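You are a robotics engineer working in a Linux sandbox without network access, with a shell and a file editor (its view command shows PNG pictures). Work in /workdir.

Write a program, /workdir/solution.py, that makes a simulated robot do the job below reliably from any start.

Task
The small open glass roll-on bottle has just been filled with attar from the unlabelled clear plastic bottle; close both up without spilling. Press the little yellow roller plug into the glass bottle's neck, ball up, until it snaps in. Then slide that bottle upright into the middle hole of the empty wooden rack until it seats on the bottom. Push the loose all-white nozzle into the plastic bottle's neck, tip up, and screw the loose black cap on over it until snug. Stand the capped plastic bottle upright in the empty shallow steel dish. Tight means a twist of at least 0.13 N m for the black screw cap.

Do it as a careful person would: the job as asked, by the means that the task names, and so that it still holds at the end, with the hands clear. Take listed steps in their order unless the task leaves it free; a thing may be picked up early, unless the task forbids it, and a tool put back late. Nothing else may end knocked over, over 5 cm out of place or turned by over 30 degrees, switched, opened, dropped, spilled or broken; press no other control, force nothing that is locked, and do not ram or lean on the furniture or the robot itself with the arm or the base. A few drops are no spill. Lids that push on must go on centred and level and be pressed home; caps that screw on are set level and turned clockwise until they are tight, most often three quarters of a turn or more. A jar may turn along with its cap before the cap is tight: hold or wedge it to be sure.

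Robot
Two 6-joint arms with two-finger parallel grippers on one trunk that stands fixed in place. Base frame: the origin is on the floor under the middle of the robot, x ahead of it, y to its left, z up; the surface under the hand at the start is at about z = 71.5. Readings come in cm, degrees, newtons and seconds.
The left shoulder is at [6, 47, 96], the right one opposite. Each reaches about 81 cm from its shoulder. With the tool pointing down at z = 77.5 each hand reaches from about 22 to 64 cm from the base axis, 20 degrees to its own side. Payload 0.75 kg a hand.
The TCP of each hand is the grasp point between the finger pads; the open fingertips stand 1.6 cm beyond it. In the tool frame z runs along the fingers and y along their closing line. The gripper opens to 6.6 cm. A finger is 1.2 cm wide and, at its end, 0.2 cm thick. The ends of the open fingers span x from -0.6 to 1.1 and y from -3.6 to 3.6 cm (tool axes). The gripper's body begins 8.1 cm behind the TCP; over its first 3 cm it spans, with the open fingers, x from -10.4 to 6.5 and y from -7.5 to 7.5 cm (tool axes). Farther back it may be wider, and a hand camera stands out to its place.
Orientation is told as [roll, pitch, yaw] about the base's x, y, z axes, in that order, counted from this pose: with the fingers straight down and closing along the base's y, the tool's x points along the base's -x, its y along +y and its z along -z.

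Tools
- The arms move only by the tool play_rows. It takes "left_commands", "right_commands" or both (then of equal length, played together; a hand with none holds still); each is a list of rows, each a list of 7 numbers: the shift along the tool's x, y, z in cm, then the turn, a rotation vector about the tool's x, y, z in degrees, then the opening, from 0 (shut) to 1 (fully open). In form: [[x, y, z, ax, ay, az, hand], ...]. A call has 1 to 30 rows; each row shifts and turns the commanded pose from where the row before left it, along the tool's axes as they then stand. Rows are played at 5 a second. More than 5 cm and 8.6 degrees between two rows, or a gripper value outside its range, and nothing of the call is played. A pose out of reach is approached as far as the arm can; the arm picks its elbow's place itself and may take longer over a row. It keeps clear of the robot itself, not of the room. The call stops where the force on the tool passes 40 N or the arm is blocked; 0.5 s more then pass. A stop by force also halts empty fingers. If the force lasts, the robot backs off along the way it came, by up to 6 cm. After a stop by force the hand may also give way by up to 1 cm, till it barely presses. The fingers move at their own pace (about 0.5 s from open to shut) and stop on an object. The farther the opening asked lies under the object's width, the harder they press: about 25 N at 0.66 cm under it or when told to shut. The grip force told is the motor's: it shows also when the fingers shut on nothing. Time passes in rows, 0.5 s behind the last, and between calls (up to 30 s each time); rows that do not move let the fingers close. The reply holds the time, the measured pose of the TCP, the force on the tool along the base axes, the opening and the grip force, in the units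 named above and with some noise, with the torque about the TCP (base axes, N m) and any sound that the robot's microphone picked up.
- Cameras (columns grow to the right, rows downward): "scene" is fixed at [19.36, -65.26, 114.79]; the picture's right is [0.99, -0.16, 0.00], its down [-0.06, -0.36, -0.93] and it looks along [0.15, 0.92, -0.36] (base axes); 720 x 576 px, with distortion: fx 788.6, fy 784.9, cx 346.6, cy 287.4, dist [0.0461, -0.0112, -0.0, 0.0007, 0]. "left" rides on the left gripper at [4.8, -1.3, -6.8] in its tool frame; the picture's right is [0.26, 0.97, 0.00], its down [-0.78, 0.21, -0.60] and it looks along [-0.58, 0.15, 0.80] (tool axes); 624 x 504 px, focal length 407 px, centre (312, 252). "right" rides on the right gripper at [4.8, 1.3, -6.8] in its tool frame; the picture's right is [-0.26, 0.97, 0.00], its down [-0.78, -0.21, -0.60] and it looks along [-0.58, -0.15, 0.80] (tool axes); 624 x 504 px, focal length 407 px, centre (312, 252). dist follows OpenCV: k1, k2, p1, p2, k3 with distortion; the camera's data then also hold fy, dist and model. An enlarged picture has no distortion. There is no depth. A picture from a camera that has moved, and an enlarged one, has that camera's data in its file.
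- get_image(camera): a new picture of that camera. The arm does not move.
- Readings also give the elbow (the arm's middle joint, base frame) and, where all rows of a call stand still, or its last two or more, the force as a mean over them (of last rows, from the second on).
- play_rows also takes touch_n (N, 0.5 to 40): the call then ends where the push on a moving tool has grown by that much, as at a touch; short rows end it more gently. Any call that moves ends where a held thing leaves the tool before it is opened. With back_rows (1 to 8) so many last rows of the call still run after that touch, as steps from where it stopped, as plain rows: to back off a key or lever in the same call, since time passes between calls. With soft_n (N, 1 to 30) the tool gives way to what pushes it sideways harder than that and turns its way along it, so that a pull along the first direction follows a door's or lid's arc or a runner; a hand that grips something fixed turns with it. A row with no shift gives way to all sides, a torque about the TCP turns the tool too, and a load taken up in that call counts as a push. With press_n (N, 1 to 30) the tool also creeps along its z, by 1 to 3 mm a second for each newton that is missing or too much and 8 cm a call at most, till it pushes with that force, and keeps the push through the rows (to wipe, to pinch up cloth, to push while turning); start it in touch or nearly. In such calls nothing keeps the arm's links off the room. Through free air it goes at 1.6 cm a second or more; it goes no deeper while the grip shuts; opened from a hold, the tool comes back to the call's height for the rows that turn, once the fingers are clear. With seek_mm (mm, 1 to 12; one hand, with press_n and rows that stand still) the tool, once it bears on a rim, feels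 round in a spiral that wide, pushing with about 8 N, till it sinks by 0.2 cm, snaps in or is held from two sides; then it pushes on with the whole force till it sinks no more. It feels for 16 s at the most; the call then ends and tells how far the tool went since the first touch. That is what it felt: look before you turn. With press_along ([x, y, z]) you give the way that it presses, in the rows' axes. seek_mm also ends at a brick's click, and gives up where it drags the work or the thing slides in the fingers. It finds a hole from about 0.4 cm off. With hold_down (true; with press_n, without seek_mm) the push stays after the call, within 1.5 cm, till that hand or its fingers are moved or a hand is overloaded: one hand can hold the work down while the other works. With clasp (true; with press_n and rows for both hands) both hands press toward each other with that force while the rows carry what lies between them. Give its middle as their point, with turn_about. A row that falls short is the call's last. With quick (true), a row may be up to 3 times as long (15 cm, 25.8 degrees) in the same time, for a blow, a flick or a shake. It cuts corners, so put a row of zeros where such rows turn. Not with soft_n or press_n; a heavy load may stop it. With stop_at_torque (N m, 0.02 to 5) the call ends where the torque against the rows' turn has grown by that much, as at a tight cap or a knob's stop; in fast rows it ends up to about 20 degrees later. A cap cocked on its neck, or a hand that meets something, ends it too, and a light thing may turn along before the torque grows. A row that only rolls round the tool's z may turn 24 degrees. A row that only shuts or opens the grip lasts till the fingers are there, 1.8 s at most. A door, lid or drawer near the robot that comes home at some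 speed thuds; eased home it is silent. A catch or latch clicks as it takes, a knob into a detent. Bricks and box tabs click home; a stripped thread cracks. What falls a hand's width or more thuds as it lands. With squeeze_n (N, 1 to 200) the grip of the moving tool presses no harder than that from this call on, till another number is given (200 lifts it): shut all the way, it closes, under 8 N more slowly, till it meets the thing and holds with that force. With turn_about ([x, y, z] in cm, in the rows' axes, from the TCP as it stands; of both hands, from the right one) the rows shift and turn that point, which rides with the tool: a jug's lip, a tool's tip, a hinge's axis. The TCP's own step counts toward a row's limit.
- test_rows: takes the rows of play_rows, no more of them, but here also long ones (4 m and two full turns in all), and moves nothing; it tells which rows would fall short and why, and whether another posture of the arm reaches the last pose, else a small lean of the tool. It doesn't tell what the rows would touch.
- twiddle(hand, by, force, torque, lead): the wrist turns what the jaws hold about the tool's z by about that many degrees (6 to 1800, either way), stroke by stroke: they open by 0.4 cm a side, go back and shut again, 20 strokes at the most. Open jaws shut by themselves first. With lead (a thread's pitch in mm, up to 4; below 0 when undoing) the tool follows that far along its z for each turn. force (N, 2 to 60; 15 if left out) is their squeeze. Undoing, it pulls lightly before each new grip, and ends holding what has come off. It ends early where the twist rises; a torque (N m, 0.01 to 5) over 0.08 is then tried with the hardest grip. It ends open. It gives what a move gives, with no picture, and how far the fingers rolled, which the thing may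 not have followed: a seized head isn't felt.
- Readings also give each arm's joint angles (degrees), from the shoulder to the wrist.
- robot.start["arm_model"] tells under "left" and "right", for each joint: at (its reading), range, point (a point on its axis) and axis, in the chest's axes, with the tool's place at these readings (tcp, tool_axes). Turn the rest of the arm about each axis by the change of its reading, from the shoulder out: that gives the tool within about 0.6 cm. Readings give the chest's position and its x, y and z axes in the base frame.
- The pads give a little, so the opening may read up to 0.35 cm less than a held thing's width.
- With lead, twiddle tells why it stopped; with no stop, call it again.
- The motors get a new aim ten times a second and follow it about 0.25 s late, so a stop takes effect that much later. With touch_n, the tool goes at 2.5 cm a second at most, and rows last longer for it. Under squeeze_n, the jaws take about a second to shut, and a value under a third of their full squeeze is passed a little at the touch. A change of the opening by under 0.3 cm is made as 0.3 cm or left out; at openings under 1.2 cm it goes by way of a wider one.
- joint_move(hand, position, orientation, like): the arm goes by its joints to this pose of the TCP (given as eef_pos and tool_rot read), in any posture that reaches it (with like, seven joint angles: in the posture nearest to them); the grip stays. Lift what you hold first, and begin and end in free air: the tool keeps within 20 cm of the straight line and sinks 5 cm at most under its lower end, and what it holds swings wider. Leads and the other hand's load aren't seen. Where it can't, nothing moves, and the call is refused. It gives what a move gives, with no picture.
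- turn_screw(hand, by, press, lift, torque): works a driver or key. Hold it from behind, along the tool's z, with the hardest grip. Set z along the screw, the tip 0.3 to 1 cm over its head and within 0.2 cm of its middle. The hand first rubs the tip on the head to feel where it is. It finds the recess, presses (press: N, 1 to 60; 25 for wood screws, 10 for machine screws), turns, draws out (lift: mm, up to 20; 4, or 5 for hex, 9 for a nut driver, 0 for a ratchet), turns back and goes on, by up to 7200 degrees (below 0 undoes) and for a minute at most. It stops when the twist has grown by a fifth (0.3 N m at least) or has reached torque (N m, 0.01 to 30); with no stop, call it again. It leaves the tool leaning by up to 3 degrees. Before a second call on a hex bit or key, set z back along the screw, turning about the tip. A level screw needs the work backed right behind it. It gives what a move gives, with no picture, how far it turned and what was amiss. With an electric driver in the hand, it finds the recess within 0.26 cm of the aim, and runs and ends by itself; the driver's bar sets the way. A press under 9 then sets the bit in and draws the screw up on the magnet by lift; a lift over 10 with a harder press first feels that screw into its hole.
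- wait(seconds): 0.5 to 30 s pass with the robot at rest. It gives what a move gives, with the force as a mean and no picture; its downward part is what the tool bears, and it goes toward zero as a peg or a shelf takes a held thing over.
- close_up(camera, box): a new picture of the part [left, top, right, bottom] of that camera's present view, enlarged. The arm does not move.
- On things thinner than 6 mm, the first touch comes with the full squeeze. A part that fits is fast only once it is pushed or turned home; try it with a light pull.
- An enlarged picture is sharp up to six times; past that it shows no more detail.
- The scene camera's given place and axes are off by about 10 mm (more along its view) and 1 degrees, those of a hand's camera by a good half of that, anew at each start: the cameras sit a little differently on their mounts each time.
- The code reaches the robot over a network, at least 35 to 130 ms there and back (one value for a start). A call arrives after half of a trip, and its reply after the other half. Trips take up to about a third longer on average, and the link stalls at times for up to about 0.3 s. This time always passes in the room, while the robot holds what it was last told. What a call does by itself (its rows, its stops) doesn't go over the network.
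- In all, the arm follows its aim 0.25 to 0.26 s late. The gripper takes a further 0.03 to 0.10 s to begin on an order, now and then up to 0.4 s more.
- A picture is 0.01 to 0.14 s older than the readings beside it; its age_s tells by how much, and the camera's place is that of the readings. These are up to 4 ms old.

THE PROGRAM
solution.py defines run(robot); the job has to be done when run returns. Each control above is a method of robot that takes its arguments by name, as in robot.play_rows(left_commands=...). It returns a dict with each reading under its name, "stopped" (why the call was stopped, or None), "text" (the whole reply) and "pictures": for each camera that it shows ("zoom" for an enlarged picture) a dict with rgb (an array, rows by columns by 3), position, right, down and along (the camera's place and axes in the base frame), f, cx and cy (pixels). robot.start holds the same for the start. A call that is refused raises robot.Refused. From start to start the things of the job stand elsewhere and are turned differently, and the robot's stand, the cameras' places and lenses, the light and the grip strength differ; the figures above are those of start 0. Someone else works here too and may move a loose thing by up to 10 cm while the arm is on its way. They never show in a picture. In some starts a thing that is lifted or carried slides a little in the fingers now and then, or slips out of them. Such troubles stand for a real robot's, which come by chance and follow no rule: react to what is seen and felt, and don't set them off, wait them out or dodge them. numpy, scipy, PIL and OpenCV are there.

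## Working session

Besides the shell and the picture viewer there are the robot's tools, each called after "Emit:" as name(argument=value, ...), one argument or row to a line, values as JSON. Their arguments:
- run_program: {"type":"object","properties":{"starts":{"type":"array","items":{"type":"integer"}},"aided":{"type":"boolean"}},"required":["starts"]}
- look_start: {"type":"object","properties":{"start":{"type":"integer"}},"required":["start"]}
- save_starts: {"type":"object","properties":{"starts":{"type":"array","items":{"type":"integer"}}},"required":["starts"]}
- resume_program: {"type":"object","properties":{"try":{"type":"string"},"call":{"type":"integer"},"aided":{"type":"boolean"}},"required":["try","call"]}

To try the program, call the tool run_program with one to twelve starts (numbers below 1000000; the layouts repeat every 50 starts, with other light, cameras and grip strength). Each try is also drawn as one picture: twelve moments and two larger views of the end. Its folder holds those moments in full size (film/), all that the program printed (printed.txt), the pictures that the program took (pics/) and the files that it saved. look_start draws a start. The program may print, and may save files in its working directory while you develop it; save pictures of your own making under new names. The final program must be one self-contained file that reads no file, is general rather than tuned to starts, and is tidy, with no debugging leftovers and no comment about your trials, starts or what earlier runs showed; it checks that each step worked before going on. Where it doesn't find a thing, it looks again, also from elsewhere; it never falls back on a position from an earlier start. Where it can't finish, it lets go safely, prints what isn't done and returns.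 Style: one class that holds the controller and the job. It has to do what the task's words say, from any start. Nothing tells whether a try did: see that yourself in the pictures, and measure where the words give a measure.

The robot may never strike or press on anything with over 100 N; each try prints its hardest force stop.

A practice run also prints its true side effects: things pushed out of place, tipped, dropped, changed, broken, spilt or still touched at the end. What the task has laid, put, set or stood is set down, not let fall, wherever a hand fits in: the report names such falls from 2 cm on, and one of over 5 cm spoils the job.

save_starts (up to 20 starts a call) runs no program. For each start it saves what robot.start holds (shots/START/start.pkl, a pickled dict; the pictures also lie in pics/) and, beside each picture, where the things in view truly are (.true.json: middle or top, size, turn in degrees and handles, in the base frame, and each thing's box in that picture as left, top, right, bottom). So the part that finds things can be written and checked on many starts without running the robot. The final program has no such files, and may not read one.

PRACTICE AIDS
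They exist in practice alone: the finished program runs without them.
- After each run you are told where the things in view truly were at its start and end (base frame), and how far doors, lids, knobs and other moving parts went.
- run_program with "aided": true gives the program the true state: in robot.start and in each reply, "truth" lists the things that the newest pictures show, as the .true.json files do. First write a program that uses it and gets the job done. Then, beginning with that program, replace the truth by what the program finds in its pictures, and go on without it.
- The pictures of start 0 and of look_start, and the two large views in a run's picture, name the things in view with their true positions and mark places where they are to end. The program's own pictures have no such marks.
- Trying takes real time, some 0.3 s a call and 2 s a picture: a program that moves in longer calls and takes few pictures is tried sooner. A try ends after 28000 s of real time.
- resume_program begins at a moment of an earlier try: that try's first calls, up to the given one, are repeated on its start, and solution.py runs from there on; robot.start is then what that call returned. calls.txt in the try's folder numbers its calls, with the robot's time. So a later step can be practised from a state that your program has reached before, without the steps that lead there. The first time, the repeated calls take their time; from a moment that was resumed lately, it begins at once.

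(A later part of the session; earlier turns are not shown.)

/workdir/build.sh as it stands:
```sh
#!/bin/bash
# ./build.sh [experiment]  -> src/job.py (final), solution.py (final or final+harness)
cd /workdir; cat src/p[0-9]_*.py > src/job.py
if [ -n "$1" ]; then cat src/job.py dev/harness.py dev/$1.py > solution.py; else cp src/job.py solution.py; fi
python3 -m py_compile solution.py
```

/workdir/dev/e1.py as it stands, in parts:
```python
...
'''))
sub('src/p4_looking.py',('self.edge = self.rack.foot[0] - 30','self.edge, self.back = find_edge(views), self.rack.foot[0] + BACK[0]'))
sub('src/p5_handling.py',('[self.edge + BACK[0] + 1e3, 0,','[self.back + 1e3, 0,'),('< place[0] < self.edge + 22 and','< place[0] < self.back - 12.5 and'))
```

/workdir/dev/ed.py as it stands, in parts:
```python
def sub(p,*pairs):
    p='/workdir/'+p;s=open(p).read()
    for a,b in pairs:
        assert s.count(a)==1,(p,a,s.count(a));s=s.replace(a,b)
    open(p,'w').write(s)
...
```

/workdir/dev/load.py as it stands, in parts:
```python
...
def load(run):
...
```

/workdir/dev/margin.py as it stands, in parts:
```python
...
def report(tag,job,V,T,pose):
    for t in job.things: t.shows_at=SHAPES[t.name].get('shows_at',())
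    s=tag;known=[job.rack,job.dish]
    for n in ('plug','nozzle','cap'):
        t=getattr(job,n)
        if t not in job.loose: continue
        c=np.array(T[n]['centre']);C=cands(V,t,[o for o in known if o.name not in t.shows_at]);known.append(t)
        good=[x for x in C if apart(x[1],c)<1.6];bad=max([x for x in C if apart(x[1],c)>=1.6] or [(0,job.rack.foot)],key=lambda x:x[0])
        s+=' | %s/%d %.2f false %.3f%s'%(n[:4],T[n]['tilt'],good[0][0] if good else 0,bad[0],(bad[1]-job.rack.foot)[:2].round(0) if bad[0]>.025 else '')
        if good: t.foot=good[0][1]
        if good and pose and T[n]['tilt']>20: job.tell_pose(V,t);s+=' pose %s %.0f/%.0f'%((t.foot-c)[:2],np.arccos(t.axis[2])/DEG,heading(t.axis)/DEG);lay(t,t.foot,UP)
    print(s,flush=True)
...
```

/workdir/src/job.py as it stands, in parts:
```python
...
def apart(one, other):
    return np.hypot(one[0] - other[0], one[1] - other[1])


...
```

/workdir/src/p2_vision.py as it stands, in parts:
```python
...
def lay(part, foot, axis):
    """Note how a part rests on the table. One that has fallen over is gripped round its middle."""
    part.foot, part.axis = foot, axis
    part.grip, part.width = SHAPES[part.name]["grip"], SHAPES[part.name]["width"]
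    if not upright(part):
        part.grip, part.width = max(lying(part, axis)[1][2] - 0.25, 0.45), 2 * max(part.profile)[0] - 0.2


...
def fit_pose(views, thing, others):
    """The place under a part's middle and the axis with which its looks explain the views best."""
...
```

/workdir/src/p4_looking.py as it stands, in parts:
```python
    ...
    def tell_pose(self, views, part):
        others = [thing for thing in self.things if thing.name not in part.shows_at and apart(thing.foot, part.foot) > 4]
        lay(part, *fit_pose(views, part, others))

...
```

```bash
cd /workdir && cat src/p3_control.py src/p6_job.py
```

```text
# ---------------------------------------------------------------- the controller

# Views of a survey: the place looked at (from the rack), yaw and lean in degrees, the camera's height.
OUTLOOKS = {
    "right": [((-7, -12), 90, 0, 26), ((-10, -18), 0, 0, 28), ((-10, -20), -45, 0, 24), ((-7, -8), 50, 20, 26),
              ((-12, -12), 150, 0, 26), ((-18, -28), 40, -10, 30), ((-20, -12), 80, 0, 30), ((-20, -24), 120, 10, 26),
              ((-26, -26), 10, 0, 28), ((-27, -14), 35, 0, 28), ((0, 0), 40, 25, 28), ((-2, 0), 90, 10, 32)],
    "left": [((-5, -3), -45, -5, 34), ((-4, 2), -90, 0, 24), ((-7, 0), 0, 0, 28), ((-8, 2), 50, 0, 24),
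             ((-6, 0), -45, 20, 26), ((-10, 0), -150, 0, 26), ((-20, -14), -70, 0, 32), ((-20, 0), -20, -10, 30),
             ((-20, -4), -120, 10, 26), ((-26, -10), -20, 0, 28), ((-27, 2), -35, 0, 28)],
}
# The hand as balls (x, y, z, radius) in the tool frame: a finger with y counted from its pad, and the rest,
# which takes in the camera's line of sight.
FINGER_BALLS = np.array([[0.3, 0.1, 1.2, 0.6], [0.15, 0.5, 0, 1.0], [0, 1.1, -1.5, 1.4], [0, 1.2, -3.0, 1.8],
                         [0, 1.0, -4.8, 2.5]])
BODY_BALLS = np.array([[x, y, -8.7, 2.1] for x in (-1.4, 1.4) for y in (-6.2, -3.1, 0, 3.1, 6.2)] + [
    [4.9, 1.3, -7.2, 2.4], [4.9, -1.3, -7.2, 2.4], [-4.5, 0, -11, 2.8], [-8.3, 0, -11, 2.8], [2.6, 0, -2.5, 0.8],
    [1.4, 0, 0, 0.5]])
SHELF = (17.8, 89.0)  # the arms keep off the robot's own shelf up to this x and z
BACK = (4.5, 6.5)  # and off what stands at the back: from this far behind the rack on, up to this height
LEANS = np.array([-40, 45]) * DEG  # how far the hand can lean back and forward with its fingertips on the table
TWIST = np.array([7, 14, 21, 14, 7, 0, -7, -14, -21, -14, -7, 0]) * DEG
CAUGHT = 0.3  # a part that has sunk so far into a mouth can't slide off it
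TIGHT = 0.35  # N m as the wrist reads it: the 0.13 that is asked, the joint's friction and a margin


class Trouble(Exception):
    """A step that can't be finished."""


class AttarJob:
    """Controller of both arms, and the job done with them."""

    def __init__(self, robot):
        self.robot, self.reply = robot, robot.start
        self.left, self.right = make_arm(robot.start, "left"), make_arm(robot.start, "right")
        self.arms = (self.right, self.left)
        self.things = [make_thing(name) for name in SHAPES]
        self.rack, self.dish, self.plug, self.nozzle, self.cap, self.plastic, self.glass = self.things
        self.loose = list(self.things)  # what is still to be looked for on the table
        self.edge = self.back = None  # the x of the table's front edge, and of the end of the working space
        self.shifts = itertools.cycle([(0, 0), (-2, -3), (1, 3), (-2, 3), (1, -3)])  # of one survey after another
        self.snaps = 0  # how many the microphone has heard

    # ------------------------------------------------------------ moving

    def read(self, reply):
        self.reply, self.snaps = reply, self.snaps + ("snap" in reply["text"])
        for arm in self.arms:
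            axes = Rotation.from_euler("xyz", reply[arm.name + "_tool_rot"], degrees=True).as_matrix() @ DOWN
            guess = np.array(reply[arm.name + "_joint angles"])[JOINTS] * DEG
            arm.joints = solve(arm, np.array(reply[arm.name + "_eef_pos"]), axes, guess)[0]
            if arm.load is not None:
                arm.load.foot = self.pose(arm, arm.hold)[0]

    def rest(self, seconds=0.5):
        self.read(self.robot.wait(seconds=seconds))

    def other(self, arm):
        return self.left if arm is self.right else self.right

    def width(self, arm):
        return self.reply[arm.name + "_grip_width"]

    def twist(self, arm):
        """The torque with which the wrist turns clockwise."""
        return -chain(arm, arm.joints)[1][:, 2] @ self.reply[arm.name + "_moment"]

    def pose(self, arm, tip=TIP):
        return tool_pose(arm, arm.joints, tip)

    def play(self, arm, commands, **options):
        """Send joint commands as rows. Returns whether all of them were played."""
        rows, (point, axes) = [], chain(arm, arm.command)[:2]
        for command in commands:
            goal, goal_axes = chain(arm, command)[:2]
            turn = rotation_vector(axes.T @ goal_axes)
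            count = int(max(np.linalg.norm(goal - point) / 4.5, np.linalg.norm(turn) / (8.3 * DEG))) + 1
            for _ in range(count):
                rows.append(np.r_[axes.T @ (goal - point) / count, turn / count / DEG, arm.opening / FULL_OPENING])
                axes = axes @ rotation(turn / count)
            point = goal
        for first in range(0, len(rows), 30):
            part = np.array(rows[first:first + 30]).tolist()
            self.read(self.robot.play_rows(**{arm.name + "_commands": part}, **options))
            if self.reply["stopped"] or "out of reach" in self.reply["text"]:
                arm.command, arm.lag = arm.joints.copy(), LAG.copy()
                return False
        arm.command = commands[-1].copy()
        return True

    def anchor(self, arm, joints=None):
        """Command joints outright, in free air; by default the present ones, as rows only add up, and drift."""
        command = (arm.joints if joints is None else joints) + LAG
        point, axes = chain(arm, command)[:2]
        angles = Rotation.from_matrix(axes @ DOWN.T).as_euler("xyz", degrees=True)
        try:
            self.read(self.robot.joint_move(hand=arm.name, position=point.tolist(), orientation=angles.tolist(),
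                                            like=np.insert(command / DEG, 2, 0).tolist()))
        except self.robot.Refused:
            return False
        arm.command, arm.lag = arm.joints.copy() if self.reply["stopped"] else command, LAG.copy()
        return not self.reply["stopped"]

    def move(self, arm, point, axes=None, tip=TIP, pace=3.5):
        """Take the tip along a straight line, so many cm a row, leading each joint by its friction."""
        path = line(arm, arm.joints, point, self.pose(arm)[1] if axes is None else axes, tip, pace)
        if path is None:
            raise Trouble(f"the {arm.name} hand can't reach {np.round(point).tolist()}")
        leads = arm.lag + SLACK * np.clip(np.diff(path, axis=0) / 1e-3, -1, 1)
        commands = list(path[1:] + leads)
        if self.play(arm, commands + commands[-1:] * (len(commands) > 2)):
            arm.lag += 0.6 * (arm.command - arm.joints - leads[-1])
        elif self.reply["stopped"] or np.linalg.norm(self.pose(arm, tip)[0] - point) > 3:
            self.check_hold(arm)
            raise Trouble(f"the {arm.name} hand was stopped on its way")

    def nudge(self, arm, step):
        """Turn some joints a little, and keep the others stuck where they are."""
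        moving = np.abs(step) > 1e-6
        still = np.clip(arm.command - arm.joints - arm.lag, -0.6 * SLACK, 0.6 * SLACK)
        lead = arm.lag + np.where(moving, np.sign(step) * SLACK, still)
        if self.play(arm, [arm.joints + step + lead]):
            arm.lag += np.where(moving, 0.6 * (arm.command - arm.joints - lead), 0)

    def settle(self, arm, point, axes, tip=TIP, across=0.05, height=0.1, tries=14, relax=False):
        """Creep up to a pose with as few joints as possible. Relaxed, no joint is left at the edge of its friction,
        where it would creep on."""
        scale, relaxed = 1 / np.array([across, across, height] + [1.5 * DEG] * 3), False
        for left in range(tries, -1, -1):
            now, turn = self.pose(arm, tip)
            miss = np.r_[point - now, rotation_vector(axes @ turn.T)] * scale
            there = np.hypot(*miss[:2]) < 1 and abs(miss[2]) < 1 and np.linalg.norm(miss[3:]) < 1
            if there and (relaxed or not relax) or not (left or relax):
                return
            if self.reply[arm.name + "_wrist_force"][2] > 20:
                raise Trouble(f"the {arm.name} hand bears on something")
            relaxed = there or not left
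            if relaxed:
                self.play(arm, [arm.joints + arm.lag])
                continue
            slopes, choices = jacobian(arm, arm.joints, tip) * scale[:, None], []
            for chosen in itertools.product((0, 1), repeat=6):
                step = np.linalg.lstsq(slopes * chosen, miss, rcond=None)[0] * chosen
                cost = np.sum((slopes @ step - miss) ** 2) + 0.25 * np.sum((slopes * chosen * JERK) ** 2)
                choices.append((cost if any(chosen) else np.inf, step))
            self.nudge(arm, min(choices, key=lambda choice: choice[0])[1])

    def ease(self, arm):
        """Stay in place and stop pressing."""
        self.play(arm, [arm.joints + arm.lag] * 2)

    def grip(self, arm, opening, squeeze=200):
        arm.opening = opening
        self.play(arm, [arm.command], squeeze_n=squeeze)
        return self.width(arm)

    def aim(self, arm, place, tip, sink, force=0.0, turn=0.0):
        """The joint command that brings the tip to a place near by, with the wrist turned, and bears down there:
        toward a point so many cm lower, and with about this force more. The stiff base and elbow stay as they are."""
        joints = arm.joints + np.eye(6)[5] * turn * np.sign(arm.spindles[5, 2])
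        slopes, free = jacobian(arm, joints, tip), [1, 3, 4]
        joints[free] += np.linalg.solve(slopes[:3, free], place - tool_pose(arm, joints, tip)[0])
        joints[1] -= sink / slopes[2, 1]
        lead = np.clip(slopes[2] / -10, -1, 1) * np.where(np.arange(6) == 1, 1, min(force / 6, 1))
        return joints + arm.lag + SLACK * lead - slopes[2] * force / 100 / STIFFNESS

    def roll(self, arm, angle, command=None, step=8 * DEG, **options):
        """Turn the wrist alone, counter-clockwise as seen from above."""
        command = arm.command if command is None else command
        turns = np.linspace(0, angle, int(abs(angle) / step) + 2) * np.sign(arm.spindles[5, 2])
        return self.play(arm, [command + np.eye(6)[5] * turn for turn in turns], **options)

    def rise(self, arm, height, tip=TIP):
        """See to it that the tip is at least this high over the table."""
        for _ in range(3):
            start = self.pose(arm, tip)[0]
            if start[2] < TABLE + height - 0.4:
                self.move(arm, over(start, height), tip=tip, pace=1.5)

    def travel(self, arm, point, axes, tip=TIP, height=CRUISE):
        """Rise to cruising height, cross over and come down to a pose."""
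        pace = 3.5 if arm.load is None else 1.5
        self.rise(arm, height, tip)
        self.move(arm, np.r_[point[:2], max(point[2], TABLE + height)], axes, tip, pace)
        if arm.load is None:
            self.anchor(arm)
        if point[2] < TABLE + height:
            self.move(arm, point, axes, tip, min(pace, 2))

    def park(self, arm):
        point = over([28, 42 * arm.side], 24)
        if apart(self.pose(arm)[0], point) > 3:
            self.travel(arm, point, attitude(0))

    # ------------------------------------------------------------ the job

    def ready(self, part):
        """The arm that is nearest to a small part, once the part stands where that arm can take it upright."""
        self.stand_up(part)
        arm = min(self.arms, key=lambda arm: apart(arm.shoulder, part.foot))
        if self.stance(arm, part, part.foot) is None:
            self.make_room(part)
        self.bring(part, lambda foot: self.stance(arm, part, foot) is not None)
        return arm

    def plug_glass(self):
        """Press the roller plug into the glass bottle, which is first moved if the hand can't work over it."""
        arm = self.ready(self.plug)
        self.bring(self.glass, lambda foot: self.takes(arm, self.glass, foot, self.plug) is not None)
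        self.press_in(arm, self.plug, self.glass)

    def rack_glass(self):
        """Lower the glass bottle into the middle hole till it stands, and look that it is there."""
        rack, glass, arm = self.rack, self.glass, self.left
        if apart(glass.foot, rack.foot) > 0.8:
            arm, axes = self.fetch(glass, rack)
            if self.twist_in(arm, holes(rack)[2], 0.6, TWIST / 3) < 0.6 or not self.holds(arm):
                raise Trouble("the glass bottle doesn't go into the rack")
            self.set_down(arm, rack.foot + UP * rack.floor, axes)
        glass.foot[2] = TABLE + rack.floor
        self.inspect(arm, glass)
        self.inspect(arm, rack)
        if apart(glass.foot, rack.foot) > 0.8:
            raise Trouble("the glass bottle isn't seated in the rack")
        self.loose = [thing for thing in self.loose if thing not in (glass, rack)]

    def fit_nozzle(self):
        """Press the nozzle into the plastic bottle, at a place where both hands can get at that."""
        arm, bottle = self.ready(self.nozzle), self.plastic
        self.bring(bottle, lambda foot: self.can_steady(bottle, foot)
                   and self.takes(arm, bottle, foot, self.nozzle) is not None)
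        self.press_in(arm, self.nozzle, bottle)

    def screw_cap(self):
        """Set the cap on and run it down with one hand, pressing so that the table holds the bottle."""
        cap, bottle = self.cap, self.plastic
        if cap not in self.loose:
            return
        arm = self.ready(cap)
        self.bring(bottle, lambda foot: self.can_steady(bottle, foot) and apart(arm.shoulder, foot) < REACH)
        self.pick(arm, cap, self.stance(arm, cap, cap.foot), SPINDLE)
        self.enter(arm, bottle, attitude(bearing(arm, bottle.foot) + 125 * DEG), 0.6)
        self.join(bottle, cap)
        for stroke, force in enumerate((3, 5)):
            if stroke:
                self.regrip(arm, bottle, 280 * DEG, [cap.seat + 0.15])
            for _ in range(4):
                place = np.r_[bottle.foot[:2], arm.load.foot[2]]
                self.roll(arm, -70 * DEG, self.aim(arm, place, arm.hold, 0.25, force))
        self.release(arm)
        bottle.foot = over(cap.foot, 0)

    def tighten_cap(self):
        """Hold the bottle with the left hand while the right one turns the cap tight."""
        arm, bottle = self.right, self.plastic
        self.bring(bottle, lambda foot: self.can_steady(bottle, foot))
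        self.pick(arm, bottle, attitude(135 * DEG), SPINDLE)
        self.steady(bottle)
        twists = [0.0]
        while np.mean(twists[-2:]) < TIGHT:
            if len(twists) > 160:
                raise Trouble("the cap doesn't get tight")
            if len(twists) % 13 == 0:
                self.regrip(arm, bottle, 135 * DEG - yaw_of(self.pose(arm)[1]))
            self.roll(arm, -3 * DEG)
            twists.append(self.twist(arm))
        self.ease(arm)
        self.stand_off()
        self.release(arm)
        bottle.foot[2] = TABLE

    def dish_plastic(self):
        """Stand the plastic bottle in the dish, and look that it is there."""
        dish, bottle, arm = self.dish, self.plastic, self.right
        if apart(bottle.foot, dish.foot) > 1.5:
            arm, axes = self.fetch(bottle, dish)
            self.set_down(arm, dish.foot + UP * dish.floor, axes, 0.9)
        bottle.foot[2] = TABLE + dish.floor
        self.inspect(arm, bottle)
        self.inspect(arm, dish)
        if apart(bottle.foot, dish.foot) > 1.5:
            raise Trouble("the plastic bottle doesn't stand in the dish")

    def clear_hands(self):
        """Put back what a hand still carries, and bring both hands upright and up from the table."""
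        if lean_of(self.pose(self.left)[1]) > 60 * DEG:
            self.stand_off()
        for arm in self.arms:
            if arm.load in self.loose and self.width(arm) > 0.2:
                self.put_back(arm)
            elif arm.load is not None:
                self.release(arm)
            self.rise(arm, CRUISE)

    def attempt(self, step, afresh):
        """Do a step; after a trouble, look at everything anew and try again. Returns the trouble that remains."""
        trouble = None
        for _ in range(5):
            try:
                if afresh or trouble:
                    self.clear_hands()
                    self.survey()
                step()
                return None
            except (Trouble, self.robot.Refused) as error:
                trouble = error
                print(f"Trouble: {trouble}.")
        return trouble

    def work(self):
        """Do the steps in their order as far as they succeed, and leave the hands clear."""
        steps = [(self.plug_glass, "pressing the roller plug in"), (self.rack_glass, "racking the glass bottle"),
                 (self.fit_nozzle, "pressing the nozzle in"), (self.screw_cap, "screwing the cap on"),
                 (self.tighten_cap, "tightening the cap"), (self.dish_plastic, "standing the bottle in the dish")]
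        for number, (step, _) in enumerate(steps):
            if self.attempt(step, afresh=number == 0):
                print("Not done:", ", ".join(text for _, text in steps[number:]) + ".")
                break
        for action in (self.clear_hands, lambda: self.park(self.right), lambda: self.park(self.left)):
            try:
                action()
            except (Trouble, self.robot.Refused) as error:
                print(f"The hands may not be clear: {error}.")


def run(robot):
    AttarJob(robot).work()
```

```bash
cd /workdir && cat src/p5_handling.py; cat dev/resurvey.py
```

```text
    # ------------------------------------------------------------ planning

    def gaps(self, points, ignore):
        """How far points are beside and above each pillar of the things, the robot's shelf and the table's back."""
        solid = np.vstack([pillars(thing) for thing in self.things if thing.foot is not None and thing not in ignore]
                          + [[SHELF[0] - 1e3, 0, SHELF[1], 1e3], [self.back + 1e3, 0, TABLE + BACK[1], 1e3]])
        aside = np.linalg.norm(points[:, None, :2] - solid[:, :2], axis=-1) - solid[:, 3]
        return aside, points[:, None, 2] - solid[:, 2]

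    def thing_room(self, thing, foot):
        aside, above = self.gaps(foot[None], [thing])
        return np.maximum(aside - thing.profile[0][0], above).min()

    def hand_room(self, point, axes, opening, ignore):
        """The room round a hand whose fingertips are at this point."""
        finger = FINGER_BALLS + [0, opening / 2, 0, 0]
        balls = np.vstack([finger, finger * [1, -1, 1, 1], BODY_BALLS])
        aside, above = np.maximum(self.gaps(point + (balls[:, :3] - TIP) @ axes.T, ignore), 0)
        return (np.hypot(aside, above) - balls[:, 3:]).min()

    def on_wood(self, arm, point, axes):
        """Whether the camera sees the table, not the floor, behind a point that is just below the fingertips."""
        ray = axes @ (TIP - arm.eye) - UP * 1.2
        return point[0] - ray[0] / ray[2] * (point[2] - TABLE) > self.edge + 0.5

    def stance(self, arm, thing, foot, ignore=(), lean=0.0, sway=0.0):
        """The tool's axes that hold a thing at a place with most room to spare, and to sway in; None if none do."""
        point, choices = foot + UP * thing.grip, []
        for turn in np.arange(-135, 136, 15) * DEG:
            axes = attitude(bearing(arm, point) + turn, lean)
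            if np.linalg.norm(point + axes @ (WRIST - TIP) - arm.shoulder) < REACH:
                room = min(self.hand_room(point, rotation(UP * angle) @ axes, opening_for(thing), [thing, *ignore])
                           for angle in {-sway, 0.0, sway})
                cost = 0.3 * abs(turn) - min(room, 2.0) - 1.5 * self.on_wood(arm, point, axes)
                choices += [(cost, axes)] * int(room > 0.3)
        for _, axes in sorted(choices, key=lambda choice: choice[0]):
            if at_ease(arm, posture(arm, point, axes, TIP), 11 * DEG):
                return axes
        return None

    def route(self, thing, start, goal, ignore=()):
        """The arm, and its axes at both ends, that can take a thing from place to place with the least lean."""
        for lean in np.array([0, 10, 15, 20, 25, 30, 35]) * DEG:
            for arm in sorted(self.arms, key=lambda arm: apart(arm.shoulder, goal)):
                last = self.stance(arm, thing, goal, ignore, lean)
                first = None if last is None else self.stance(arm, thing, start, ignore, lean)
                if first is not None and line(arm, posture(arm, start + UP * thing.grip, first, TIP),
                                              goal + UP * thing.grip, last, TIP, 5, 9 * DEG) is not None:
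                    return arm, first, last
        return None

    def takes(self, arm, bottle, foot, part):
        """The tool's axes that put a part on a bottle at this place, with a good view of it; None if none do."""
        axes = self.stance(arm, part, foot + UP * part.seat, [bottle], sway=TWIST.max())
        return axes if axes is not None and self.on_wood(arm, foot + UP * bottle.rim, axes) else None

    def can_steady(self, bottle, foot):
        """Whether the left hand can hold a bottle at this place from the side, with the right one over it."""
        body, back, axes = side_grip(foot)
        return apart(self.right.shoulder, foot) < REACH - 0.6 and apart(self.left.shoulder, foot) < REACH + 5 and all(
            self.hand_room(body + back * way, axes, FULL_OPENING, [bottle, self.nozzle, self.cap]) > 0.3
            for way in (-1, 3, 7))

    def free_places(self, thing):
        """Places with room round them, within reach and in a survey's view, the best first."""
        places = [over(place, 0) for place in PLAN[::5, ::5].reshape(-1, 2)
                  if max(SHELF[0] + 9, self.edge + 3) < place[0] < self.back - 12.5
                  and -42 < place[1] - self.rack.foot[1] < 19]
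        rooms = [self.thing_room(thing, place) for place in places]
        costs = [apart(place, thing.foot) - 3 * min(room, 4) - 2 * min(place[0] - SHELF[0], 11)
                 for place, room in zip(places, rooms)]
        return [places[i] for i in np.argsort(costs) if rooms[i] > 1.5]

    def fits(self, arm, part, foot, axes, room=0.6):
        """Whether the hand can hold a part at a place with these axes."""
        point = foot + UP * part.grip
        return (np.linalg.norm(point + axes @ (WRIST - TIP) - arm.shoulder) < REACH
                and self.hand_room(point, axes, opening_for(part), [part]) > room
                and at_ease(arm, posture(arm, point, axes, TIP), 11 * DEG))

    def turning_places(self, arm, part):
        """Places, each with a yaw, where the hand can lean from side to side with a part; the roomy ones first."""
        for room, place in itertools.product((2.5, 0.8), self.free_places(part)):
            for yaw in bearing(arm, place) + np.array([90, -90]) * DEG:
                if all(self.fits(arm, part, place, attitude(yaw, lean), room) for lean in LEANS):
                    yield place, yaw

    def turning(self, part, room):
        """How to take a fallen part across its axis and lean the hand over so that the part's top comes up; failing
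        that, how to take it any way round and just carry it into the open. Returns the arm, its axes, the place and
        yaw to go to, and the last lean; None if the hand hasn't so much room."""
        sites = {arm.name: list(itertools.islice(self.turning_places(arm, part), 30)) for arm in self.arms}
        headings = [heading(part.axis)] if part.axis[2] > -0.95 else np.arange(0, 360, 15) * DEG
        grips = [grip for loss in (0, 12 * DEG) for along in headings
                 for grip in ((along, LEANS[0] + loss, LEANS[1]), (along + np.pi, LEANS[1] - loss, LEANS[0]))]
        grips += [(headings[0] + (skew + flip) * DEG, lean * DEG, lean * DEG) for skew, lean, flip
                  in itertools.product((0, 20, -20, 40, -40, 60, -60, 80, -80), (0, 20, -20, 40, -35), (0, 180))]
        for (along, lean, last), arm in itertools.product(grips, self.arms):
            first = attitude(along, lean)
            if self.fits(arm, part, part.foot, first, room):
                joints = posture(arm, over(part.foot, 2), first, TIP)
                for place, yaw in sites[arm.name]:
                    if line(arm, joints, over(place, 2), attitude(yaw, lean), TIP, 5, 9 * DEG) is not None:
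                        return arm, first, place, yaw, last
        return None

    # ------------------------------------------------------------ handling

    def approach(self, arm, point, axes, tip):
        """Come down the last bit to a pose, beginning squarely over it."""
        self.move(arm, point + UP * 0.9, axes, tip, pace=1.5)
        self.settle(arm, point + UP * 0.8, axes, tip, 0.1, 0.3, tries=4)
        self.move(arm, point + UP * 0.15, axes, tip, pace=0.5)
        self.settle(arm, point, axes, tip, 0.09, 0.08, relax=True)
        if np.linalg.norm(self.pose(arm, tip)[0] - point) > 0.4:
            raise Trouble(f"the {arm.name} hand doesn't get into position")

    def pick(self, arm, thing, axes, tip=TIP):
        """Look at a thing from above and from near by, and grip it where it stands."""
        if axes is None:
            raise Trouble(f"there is no room for the hand at the {thing.name}")
        watch = upright(thing) and self.on_wood(arm, over(thing.foot, top_of(thing)), axes)
        if upright(thing) and not watch:
            self.inspect(arm, thing)
        self.park(self.other(arm))
        height = max(CRUISE, top_of(thing) + 5)
        self.travel(arm, over(thing.foot - axes[:, 2] * (height - top_of(thing)) * watch, height), axes, tip)
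        self.grip(arm, opening_for(thing))
        if watch:
            self.measure(arm, thing, 1.2)
        self.move(arm, over(thing.foot, top_of(thing) + 1.2), axes, tip, pace=2)
        if watch:
            self.measure(arm, thing, 0.3)
        self.approach(arm, thing.foot + UP * thing.grip, axes, tip)
        if watch and abs(lean_of(axes)) < 5 * DEG:
            self.spot(arm, thing, 0.2)
            self.settle(arm, thing.foot + UP * thing.grip, axes, tip, 0.13, 0.08, relax=True)
        arm.origin = thing.foot, axes
        self.take(arm, thing)

    def take(self, arm, thing):
        """Shut the jaws on a thing, and note where it lies in them."""
        if thing is self.nozzle and upright(thing):  # The fingertips rest on its flange, or it would swing.
            self.grip(arm, 1.3)
            self.play(arm, [self.aim(arm, thing.foot + UP * thing.rim, TIP, 0.2)] * 3)
            self.ease(arm)
        self.grip(arm, 0.0)
        self.rest()
        if not upright(thing):  # It may have been taken by its ends.
            thing.width = max(thing.width, self.width(arm))
        tcp, axes = self.pose(arm, np.zeros(3))
        arm.load, arm.hold = thing, axes.T @ (thing.foot - tcp) * [1, 0, 1]
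        if not self.holds(arm) or apart(self.pose(arm)[0], thing.foot) > 0.8:
            self.release(arm)
            raise Trouble(f"the {thing.name} wasn't gripped properly")

    def let_go(self, arm):
        """Stop pressing and open the jaws."""
        self.ease(arm)
        self.grip(arm, opening_for(arm.load))
        arm.load = None

    def release(self, arm):
        thing, (foot, axes) = arm.load, self.pose(arm, arm.hold)
        self.let_go(arm)
        self.move(arm, foot + UP * (height_of(thing) - thing.grip + 1.5), axes, arm.hold, pace=1)

    def holds(self, arm):
        return arm.load is not None and abs(self.width(arm) - arm.load.width) < 0.3

    def dangles(self, arm):
        """Whether the nozzle has slid down to the thin end of its tip, where a push would swing it."""
        return arm.load is self.nozzle and self.width(arm) < self.nozzle.width - 0.06

    def check_hold(self, arm):
        if arm.load is not None and not self.holds(arm):
            raise Trouble(f"the {arm.load.name} slipped from the fingers")

    def headroom(self, arm, foot, axes):
        """The least height at which the load and the hand are clear of everything at a place."""
        thing = arm.load
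        for height in np.arange(LOW, CRUISE - 1.5, 0.5):
            if self.thing_room(thing, over(foot, height)) > 1 and self.hand_room(
                    over(foot, height) + axes @ (TIP - arm.hold), axes, thing.width, [thing]) > 0.8:
                return height
        return CRUISE - 1.5

    def haul(self, arm, goal, axes, above=LOW):
        """Take the load to a height over a goal: low as far as the way is free, then no higher than it needs."""
        path = line(arm, arm.joints, over(goal, arm.load.foot[2] - TABLE), axes, arm.hold, 1.0)
        poses = [tool_pose(arm, joints, arm.hold) for joints in ([] if path is None else path)]
        needs = np.array([self.headroom(arm, *pose) for pose in poses] or [CRUISE - 1.5])
        free, held = np.argmax(needs > LOW) - 2, self.holds(arm)
        if free > 2:
            self.travel(arm, over(poses[free][0], LOW), poses[free][1], arm.hold, LOW)
        self.travel(arm, over(goal, above), axes, arm.hold, max(above, *needs))
        if held:
            self.check_hold(arm)

    def lower(self, arm, foot, axes):
        """Lower the load step by step till it stands. Returns how far above the place it has come to rest."""
        if arm.load.foot[2] > foot[2] + LOW + 0.6:
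            self.move(arm, foot + UP * LOW, axes, arm.hold, pace=0.8)
        stalls, left = 0, arm.load.foot[2] - foot[2]
        while stalls < 2 and left > 0.1 and self.holds(arm):
            self.play(arm, [self.aim(arm, foot + UP * left, arm.hold, min(left + 0.2, 0.45) + 0.35 * stalls)] * 2)
            stalls = stalls + 1 if arm.load.foot[2] - foot[2] > left - 0.12 else 0
            left = arm.load.foot[2] - foot[2]
        return left

    def set_down(self, arm, foot, axes, leeway=np.inf):
        thing = arm.load
        if self.lower(arm, foot, axes) > leeway:
            raise Trouble(f"the {thing.name} doesn't come down")
        self.release(arm)
        thing.foot[2] = foot[2]

    def put_back(self, arm):
        """Stand the load where it was taken, also if it has shifted in the fingers."""
        self.haul(arm, *arm.origin)
        self.set_down(arm, *arm.origin)

    def bring(self, thing, suits):
        """Unless its own place suits, stand a thing at one that does, and that still would a little aside."""
        if suits(thing.foot):
            return
        for goal in self.free_places(thing):
            if all(suits(goal + [x, y, 0]) for x, y in ((0, 0), (0.5, 0.5), (0.5, -0.5), (-0.7, 0))):
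                route = self.route(thing, thing.foot, goal)
                if route is not None:
                    arm, first, last = route
                    self.pick(arm, thing, first)
                    self.haul(arm, goal, last)
                    self.set_down(arm, goal, last)
                    return
        raise Trouble(f"the {thing.name} can't be brought to a place that suits")

    def stand_up(self, part):
        """Stand a part that has fallen over upright again, by a quarter turn at a time."""
        for _ in range(7):
            if upright(part):
                return
            way = self.turning(part, 0.6)
            if way is None:
                self.make_room(part)
                way = next(filter(None, (self.turning(part, room) for room in (0.6, 0.2, -0.2, -0.6))), None)
            if way is None:
                raise Trouble(f"there is no room for the hand at the {part.name}")
            arm, first, place, yaw, lean = way
            axes, last = attitude(yaw, lean_of(first)), attitude(yaw, lean)
            self.pick(arm, part, first)
            self.haul(arm, place, axes, LOW + 0.5)
            middle = arm.hold + axes.T @ lying(part, part.axis)[1]
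            tilt = np.arccos(part.axis[2]) - abs(lean - lean_of(first))
            self.move(arm, self.pose(arm, middle)[0], last, middle)
            arm.hold = middle - last.T @ lying(part, np.array([np.sin(tilt), 0, np.cos(tilt)]))[1]
            arm.origin = place, last
            self.rest()
            self.set_down(arm, place, last)
            self.grip(arm, FULL_OPENING)
            self.tell_pose([self.overlook(arm, place, yaw / DEG - turn * np.sign(yaw - bearing(arm, place)), 0, 23)
                            for turn in (0, 90, 180)], part)
        raise Trouble(f"the {part.name} can't be stood up")

    def make_room(self, part):
        """Move the bottles away from a part that the hand can't get at."""
        for bottle in (self.glass, self.plastic):
            if bottle in self.loose:
                self.bring(bottle, lambda foot: apart(foot, part.foot) > 9)

    def fetch(self, thing, stand):
        """Take a bottle to just over the rack or the dish. Returns the arm and its axes."""
        goal = stand.foot + UP * stand.floor
        self.bring(thing, lambda foot: self.route(thing, foot, goal, [stand]) is not None)
        route = self.route(thing, thing.foot, goal, [stand])
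        if route is None:
            raise Trouble(f"the {stand.name} is out of reach")
        arm, first, last = route
        self.inspect(arm, stand)
        self.pick(arm, thing, first)
        self.haul(arm, stand.foot, last, height_of(stand) + LOW)
        return arm, last

    def enter(self, arm, bottle, axes, depth):
        """Bring the load beside a bottle's mouth, look at that from near by, and get the load into it by this depth."""
        part, level = arm.load, height_of(bottle)
        for _ in range(4):
            self.haul(arm, bottle.foot - (1.0 + part.profile[0][0]) * axes[:, 0], axes, level + LOW)
            self.measure(arm, bottle, 0.9)
            self.move(arm, over(bottle.foot, level + 0.9), axes, arm.hold, pace=1)
            sunk = self.twist_in(arm, over(bottle.foot, bottle.rim), depth, TWIST)
            if not self.holds(arm) or CAUGHT < sunk < depth:
                self.regrip(arm, bottle, 0.0, [bottle.rim - 0.75, bottle.rim])
                sunk = TABLE + bottle.rim - part.foot[2]
            if sunk >= depth:
                return
            if part is self.cap:
                self.roll(arm, 40 * DEG)  # Its thread may have caught, and would lift the bottle.
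            else:
                self.put_back(arm)  # It may have slid or swung in the fingers, and rights itself on the table.
                self.pick(arm, part, arm.origin[1])
        raise Trouble(f"the {part.name} doesn't go into place on the {bottle.name}")

    def twist_in(self, arm, mouth, depth, turns):
        """Rest the load on a mouth and twist it to and fro, farther and farther to the sides while it doesn't sink
        in by this depth. Each aim makes up for the misses so far. Returns how far the load has sunk."""
        sunk, lead = -0.05, np.zeros(3)
        for count in range(-2, 7):
            if not self.holds(arm) or self.dangles(arm) or sunk >= depth:
                break
            searching = sunk < CAUGHT
            place = mouth + (0.08 + 0.02 * count) * CIRCLE[6 * count % len(CIRCLE)] * (count > 1 and searching)
            if count < 0:
                self.play(arm, [self.aim(arm, place - UP * 0.3 * count, arm.hold, 0)] * 2)
                continue
            self.play(arm, [self.aim(arm, place + lead - UP * sunk, arm.hold, 0.4, turn=turn) for turn in turns])
            sunk = max(sunk, mouth[2] - arm.load.foot[2])
            lead[:2] = np.clip(lead + 0.6 * (place - arm.load.foot), -0.3, 0.3)[:2] * searching
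        return sunk

    def press_in(self, arm, part, bottle):
        """Take a push-fit part, set it into a bottle's neck and press harder and harder till it snaps in."""
        axes = self.takes(arm, bottle, bottle.foot, part)
        if axes is None:
            raise Trouble(f"there is no room for the hand over the {bottle.name}")
        self.pick(arm, part, self.stance(arm, part, part.foot))
        snaps = self.snaps
        self.enter(arm, bottle, axes, CAUGHT + 0.05)
        for _ in range(4):
            for force in (4, 8, 11, 14, 17, 20):
                left = arm.load.foot[2] - TABLE - part.seat
                if self.snaps > snaps or not self.holds(arm) or force > 8 and left > 0.45:
                    break
                if left < -0.6:
                    raise Trouble(f"the {part.name} has missed the neck")
                command = self.aim(arm, np.r_[bottle.foot[:2], arm.load.foot[2]], arm.hold, 0.2, force)
                self.play(arm, [(arm.command + command) / 2, command, command])
            if self.snaps > snaps:
                self.join(bottle, part)
                self.release(arm)
                return
            self.regrip(arm, bottle, 0.0, [part.seat + 0.1])
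        self.release(arm)
        raise Trouble(f"the {part.name} didn't snap in")

    def join(self, bottle, part):
        crown(bottle, part)
        self.things.remove(part)
        self.loose.remove(part)

    def regrip(self, arm, bottle, angle, levels=()):
        """Let go of a part on its bottle, so that it rights itself, and take it again with the wrist turned.
        Given levels at which it may stand, look for it in between."""
        thing = arm.load
        self.let_go(arm)
        if levels:
            outward = wrap(bearing(arm, thing.foot) - yaw_of(self.pose(arm)[1])) if thing is self.cap else 0.0
            self.roll(arm, outward)  # The cap shows best with the table behind it.
            self.measure(arm, thing, 0.8, levels)
            bottle.foot, angle = over(thing.foot, 0), angle - outward
        self.roll(arm, angle)
        self.settle(arm, thing.foot + UP * thing.grip, attitude(yaw_of(self.pose(arm)[1])), SPINDLE, 0.08, 0.2)
        self.take(arm, thing)

    def swing(self, axes):
        """Turn the left hand between upright and sideways, by its joints, somewhere in the open."""
        for place in ((28, 32), (28, 42), (30, 22), (24, 28)):
            if self.anchor(self.left, posture(self.left, over(place, 22), axes, PADS)):
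                return
        raise Trouble("the left hand can't be turned over")

    def steady(self, bottle):
        """Hold a bottle's body from the side with the left hand."""
        arm, (body, back, axes) = self.left, side_grip(bottle.foot)
        self.grip(arm, FULL_OPENING)
        self.swing(axes)
        self.move(arm, body + 9 * back + 4 * UP, axes, PADS, pace=2)
        self.move(arm, body + 6 * back + 0.3 * UP, axes, PADS, pace=1)
        self.move(arm, body, axes, PADS, pace=1)
        self.settle(arm, body, axes, PADS, 0.15, 0.2)
        self.grip(arm, 0.0, squeeze=20)
        self.rest(1)
        if abs(self.width(arm) - 2 * bottle.profile[0][0]) > 0.7:
            raise Trouble(f"the {bottle.name} wasn't gripped properly")

    def stand_off(self):
        """Open the left hand, draw it back from the bottle and turn it upright again."""
        arm, (point, axes) = self.left, self.pose(self.left, PADS)
        self.grip(arm, FULL_OPENING)
        self.move(arm, point + 7 * side_grip(point)[1] + 0.5 * UP, axes, PADS, pace=1)
        self.move(arm, over([29, 28], 22), axes, PADS, pace=2)
        self.swing(attitude(0))
# collect the re-surveys (24 views in a row) of logged runs: views, job state, truth
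from load import *
def surveys(run):
    D=pickle.load(open(run+'/log.pkl','rb'));log=D['log'];F=pics(run)
    keys=[(i,c) for i,(n,kw,r) in enumerate(log) if r for c in r['pictures']]
    files=dict(zip(keys[::-1],F[::-1]));st=sorted(D['states'].items());T={};out=[]
    job=AttarJob(SimpleNamespace(start=D['start']));start=[k for k,(n,b) in st if n=='survey' and k>5]
    for k in start:
        vars(job).update(pickle.loads(D['states'][k][1]))
        if all(a.origin is None for a in job.arms): continue
        V=[];T={}
        for i,(n,kw,r) in enumerate(log):
            if r is None: continue
            for t in r.get('truth',[]): T[t['name']]=t
            if 'time' in r: last=r
            if i>=k and n=='get_image':
                for a in job.arms: a.load=None
                job.read(last);arm=getattr(job,kw['camera']);p=dict(r['pictures'][arm.name]);p['rgb']=np.array(Image.open(files[i,arm.name]))
                arm.joints=solve(arm,chain(arm,arm.joints)[0],camera_axes(p)@arm.sight.T,arm.joints)[0];V.append(make_view(arm,p,job.width(arm)))
                if len(V)==23+(job.rack in job.loose): break
        else: continue
        yield k,job,V,{n:T[NM[n]] for n in NM if NM[n] in T}
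if __name__=='__main__':
    k,job,V,T=next(surveys('/workdir/runs/078_start373'));t=job.plug;c=np.array(T['plug']['centre']);ims=[]
    for v in V:
        u=pixels(v,c+[.2,-.15,0]).astype(int)
        if 40<u[0]<584 and 40<u[1]<464:
            w=np.s_[u[1]-40:u[1]+40,u[0]-40:u[0]+40];m=cover(v,[job.rack])[w]
            ims.append(np.vstack([cv2.resize(x,(160,160),interpolation=cv2.INTER_CUBIC) for x in (v.rgb[w]*(.6+.4*m[...,None]),np.dstack([128+150*channel(v,'yellow',.7,w)]*3))]))
    sheet(ims,9)
```

```bash
cd /workdir/dev && python3 - <<'E'
from ed import sub
sub('p4_looking.py','''        others = [thing for thing in self.things if thing.name not in part.shows_at and apart(thing.foot, part.foot) > 4]
        lay(part, *fit_pose(views, part, others))''','''        others = [thing for thing in self.things if apart(thing.foot, part.foot) > 4]
        lay(part, *fit_pose(views, part, [thing for thing in others if thing.name not in part.shows_at]))''')
E
cat ed.py; cd /workdir; ./build.sh; awk 'length>120{print FILENAME": "FNR}' src/p*.py; cd dev; sed -i "s/    for t in job.things: t.shows_at=SHAPES\[t.name\].get('shows_at',())/    for t in job.things+[job.plug,job.nozzle,job.cap]: t.shows_at=SHAPES[t.name].get('shows_at',());t.looks=SHAPES[t.name].get('looks',[]);t.axis=getattr(t,'axis',UP)/" margin.py; timeout 550 python3 margin.py re 078 075 05 067
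```

```text
def sub(p,*pairs):
    p='/workdir/'+p;s=open(p).read()
    for a,b in pairs:
        assert s.count(a)==1,(p,a,s.count(a));s=s.replace(a,b)
    open(p,'w').write(s)
def cut(p,a,b,new):
    p='/workdir/'+p;s=open(p).read();i=s.index(a);j=s.index(b,i) if b else len(s);open(p,'w').write(s[:i]+new+s[j:])
src/p4_looking.py: 72
054_start308 #164 | nozz/0 0.58 false 0.023 | cap/0 0.39 false 0.071[ 2. 15.]
054_start308 #238 | nozz/0 0.58 false 0.026[-25. -19.] | cap/0 0.39 false 0.075[ 3. 14.]
054_start339 #292 | cap/35 0.00 false 0.093[ 2. 14.]
054_start339 #364 | cap/35 0.00 false 0.094[ 2. 14.]
054_start342 #313
054_start342 #385
055_start356 #380 | nozz/0 0.61 false 0.032[-19. -27.] | cap/0 0.17 false 0.115[ 2. 14.]
055_start358 #385
055_start362 #378
055_start363 #252 | nozz/0 0.00 false 0.577[-15.   4.] | cap/0 0.00 false 0.481[-15. -22.]
055_start389 #140 | plug/0 0.00 false 0.463[-10.   0.] | nozz/0 0.57 false 0.022 | cap/0 0.45 false 0.105[ 1. 15.]
055_start396 #126 | plug/0 0.00 false 0.559[-10.  -0.] | nozz/0 0.60 false 0.032[-17. -27.] | cap/0 0.42 false 0.153[ 1. 14.]
056_start371 #292 | cap/0 0.47 false 0.084[ 2. 14.]
056_start384 #224 | nozz/0 0.59 false 0.034[-14. -21.] | cap/0 0.49 false 0.077[ 3. 14.]
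056_start387 #414
057_start448 #223 | nozz/0 0.57 false 0.027[-14. -22.] | cap/0 0.49 false 0.095[ 2. 14.]
75_start1248 #100 | plug/80 0.43 false 0.027[ 3. 12.] pose [0.2 0.1] 90/100 | nozz/0 0.60 false 0.027[-14. -22.] | cap/0 0.50 false 0.093[ 2. 14.]
078_start373 #206 | plug/80 0.57 false 0.035[-15.   4.] pose [ 0.17 -0.19] 90/-70 | nozz/0 0.60 false 0.032[-14. -22.] | cap/0 0.47 false 0.145[ 2. 14.]
078_start373 #325 | plug/80 0.55 false 0.052[ 3. 12.] pose [ 0.23 -0.25] 80/-70 | nozz/0 0.62 false 0.026[-18. -11.] | cap/0 0.42 false 0.160[ 2. 14.]Traceback (most recent call last):
  File "<stdin>", line 2, in <module>
  File "/workdir/dev/ed.py", line 2, in sub
    p='/workdir/'+p;s=open(p).read()
                      ~~~~^^^
FileNotFoundError: [Errno 2] No such file or directory: '/workdir/p4_looking.py'
```

```bash
cd /workdir/dev && python3 - <<'E'
from ed import sub
sub('src/p4_looking.py',('''        others = [thing for thing in self.things if thing.name not in part.shows_at and apart(thing.foot, part.foot) > 4]
        lay(part, *fit_pose(views, part, others))''','''        others = [thing for thing in self.things if apart(thing.foot, part.foot) > 4]
        lay(part, *fit_pose(views, part, [thing for thing in others if thing.name not in part.shows_at]))'''))
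E
cd /workdir; ./build.sh; awk 'length>120{print FILENAME": "FNR}' src/p*.py; cd dev; timeout 560 python3 margin.py first 055 056 057
```

```text
055_start356 | plug/0 0.51 false 0.031[ 4. 12.] | nozz/0 0.61 false 0.047[-19. -27.] | cap/0 0.46 false 0.131[ 2. 14.]
055_start357 | plug/0 0.52 false 0.028[ 3. 16.] | nozz/0 0.59 false 0.042[-22. -19.] | cap/0 0.42 false 0.086[ 2. 13.]
055_start358 | plug/0 0.57 false 0.045[ 3. 12.] | nozz/0 0.61 false 0.029[-26. -16.] | cap/0 0.43 false 0.095[ 2. 15.]
055_start360 | plug/0 0.56 false 0.038[ 3. 13.] | nozz/0 0.61 false 0.031[ 3. 12.] | cap/0 0.40 false 0.122[ 1. 14.]
055_start361 | plug/0 0.58 false 0.018 | nozz/0 0.62 false 0.028[-24.  -7.] | cap/0 0.46 false 0.101[ 2. 14.]
055_start362 | plug/0 0.60 false 0.040[ 3. 12.] | nozz/0 0.59 false 0.039[-23. -21.] | cap/0 0.45 false 0.113[ 2. 14.]
055_start363 | plug/0 0.51 false 0.028[ 3. 13.] | nozz/0 0.63 false 0.035[-15. -11.] | cap/0 0.42 false 0.105[ 2. 14.]
055_start389 | plug/0 0.56 false 0.039[ 3. 12.] | nozz/0 0.60 false 0.038[-21. -13.] | cap/0 0.44 false 0.104[ 2. 14.]
055_start392 | plug/0 0.60 false 0.030[22. -2.] | nozz/0 0.63 false 0.044[-15. -28.] | cap/0 0.45 false 0.103[ 2. 14.]
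055_start396 | plug/0 0.54 false 0.027[ 3. 12.] | nozz/0 0.60 false 0.047[-17. -27.] | cap/0 0.41 false 0.146[ 1. 14.]
056_start369 | plug/0 0.61 false 0.030[ 3. 14.] | nozz/0 0.63 false 0.063[-23. -20.] | cap/0 0.43 false 0.114[ 2. 14.]
056_start371 | plug/0 0.59 false 0.025[  6. -22.] | nozz/0 0.66 false 0.052[-16. -27.] | cap/0 0.43 false 0.117[ 3. 14.]
056_start372 | plug/0 0.56 false 0.030[ 3. 12.] | nozz/0 0.62 false 0.022 | cap/0 0.44 false 0.141[ 2. 14.]
056_start373 | plug/0 0.62 false 0.056[ 3. 12.] | nozz/0 0.62 false 0.023 | cap/0 0.46 false 0.141[ 2. 14.]
056_start375 | plug/0 0.60 false 0.025[  6. -22.] | nozz/0 0.62 false 0.020 | cap/0 0.42 false 0.141[ 2. 14.]
056_start377 | plug/0 0.58 false 0.041[ 3. 12.] | nozz/0 0.62 false 0.032[11. 13.] | cap/0 0.42 false 0.137[ 2. 14.]
056_start379 | plug/0 0.54 false 0.032[ 3. 13.] | nozz/0 0.53 false 0.019 | cap/0 0.45 false 0.188[ 3. 14.]
056_start380 | plug/0 0.50 false 0.049[21.  3.] | nozz/0 0.61 false 0.026[-15. -22.] | cap/0 0.42 false 0.167[ 2. 14.]
056_start381 | plug/0 0.58 false 0.039[ 3. 13.] | nozz/0 0.63 false 0.048[11. 13.] | cap/0 0.41 false 0.210[ 2. 14.]
056_start384 | plug/0 0.57 false 0.046[21.  3.] | nozz/0 0.62 false 0.020 | cap/0 0.43 false 0.154[ 2. 14.]
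056_start386 | plug/0 0.43 false 0.030[ 3. 16.] | nozz/0 0.60 false 0.018 | cap/0 0.43 false 0.139[ 2. 14.]
056_start387 | plug/0 0.54 false 0.026[  7. -22.] | nozz/0 0.56 false 0.020 | cap/0 0.45 false 0.145[ 2. 14.]
057_start401 | plug/0 0.52 false 0.045[ 3. 12.] | nozz/0 0.55 false 0.029[-21. -15.] | cap/0 0.43 false 0.125[ 2. 14.]
057_start402 | plug/0 0.46 false 0.029[ 3. 16.] | nozz/0 0.57 false 0.018 | cap/0 0.40 false 0.162[ 2. 14.]
057_start405 | plug/0 0.48 false 0.054[21.  3.] | nozz/0 0.59 false 0.041[ -8. -25.] | cap/0 0.43 false 0.100[ 2. 14.]
057_start407 | plug/0 0.56 false 0.051[ 3. 12.] | nozz/0 0.60 false 0.027[-23. -19.] | cap/0 0.43 false 0.125[ 2. 14.]
057_start410 | plug/0 0.59 false 0.023 | nozz/0 0.63 false 0.037[-22. -22.] | cap/0 0.40 false 0.085[ 3. 14.]
057_start413 | plug/0 0.54 false 0.040[21.  3.] | nozz/0 0.64 false 0.023 | cap/0 0.35 false 0.135[ 2. 14.]
057_start438 | plug/0 0.59 false 0.061[ 3. 12.] | nozz/0 0.63 false 0.021 | cap/0 0.44 false 0.145[ 2. 14.]
057_start440 | plug/0 0.49 false 0.023 | nozz/0 0.60 false 0.031[-15. -22.] | cap/0 0.36 false 0.106[ 2. 14.]
057_start443 | plug/0 0.60 false 0.020 | nozz/0 0.63 false 0.020 | cap/0 0.42 false 0.137[ 2. 14.]
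057_start444 | plug/0 0.52 false 0.020 | nozz/0 0.63 false 0.039[-24. -20.] | cap/0 0.45 false 0.119[ 2. 14.]
057_start448 | plug/0 0.53 false 0.036[ 3. 12.] | nozz/0 0.60 false 0.024 | cap/0 0.47 false 0.174[ 2. 14.]
057_start449 | plug/0 0.50 false 0.029[ 22. -12.] | nozz/0 0.54 false 0.038[-14. -22.] | cap/0 0.40 false 0.150[ 2. 14.]
```

```bash
cd /workdir; python3 - <<'E'
import json,numpy as np
L=json.load(open('layouts.json'))
print(type(L), (list(L.items())[0] if isinstance(L,dict) else L[0]))
E
```

```text
<class 'dict'> ('0', {'plug': [43.0, 11.0], 'glass': [44.4, 16.1], 'rack': [53.0, 11.0], 'nozzle': [38.0, 15.0], 'plastic': [30.7, 6.2], 'cap': [38.0, -11.0], 'dish': [49.5, -6.0]})
```

```bash
cd /workdir; grep -l -E 'cap \[[^]]*\]/(8[0-9]|9[0-9]|1[0-9][0-9])' runs/*/o.txt | head -20; grep -h -E 'stock' $(grep -l -E 'cap \[[^]]*\]/(8[0-9]|9[0-9]|1[0-9][0-9])' runs/*/o.txt) | tail -12 | cut -c1-200
```

```text
(no output)
```

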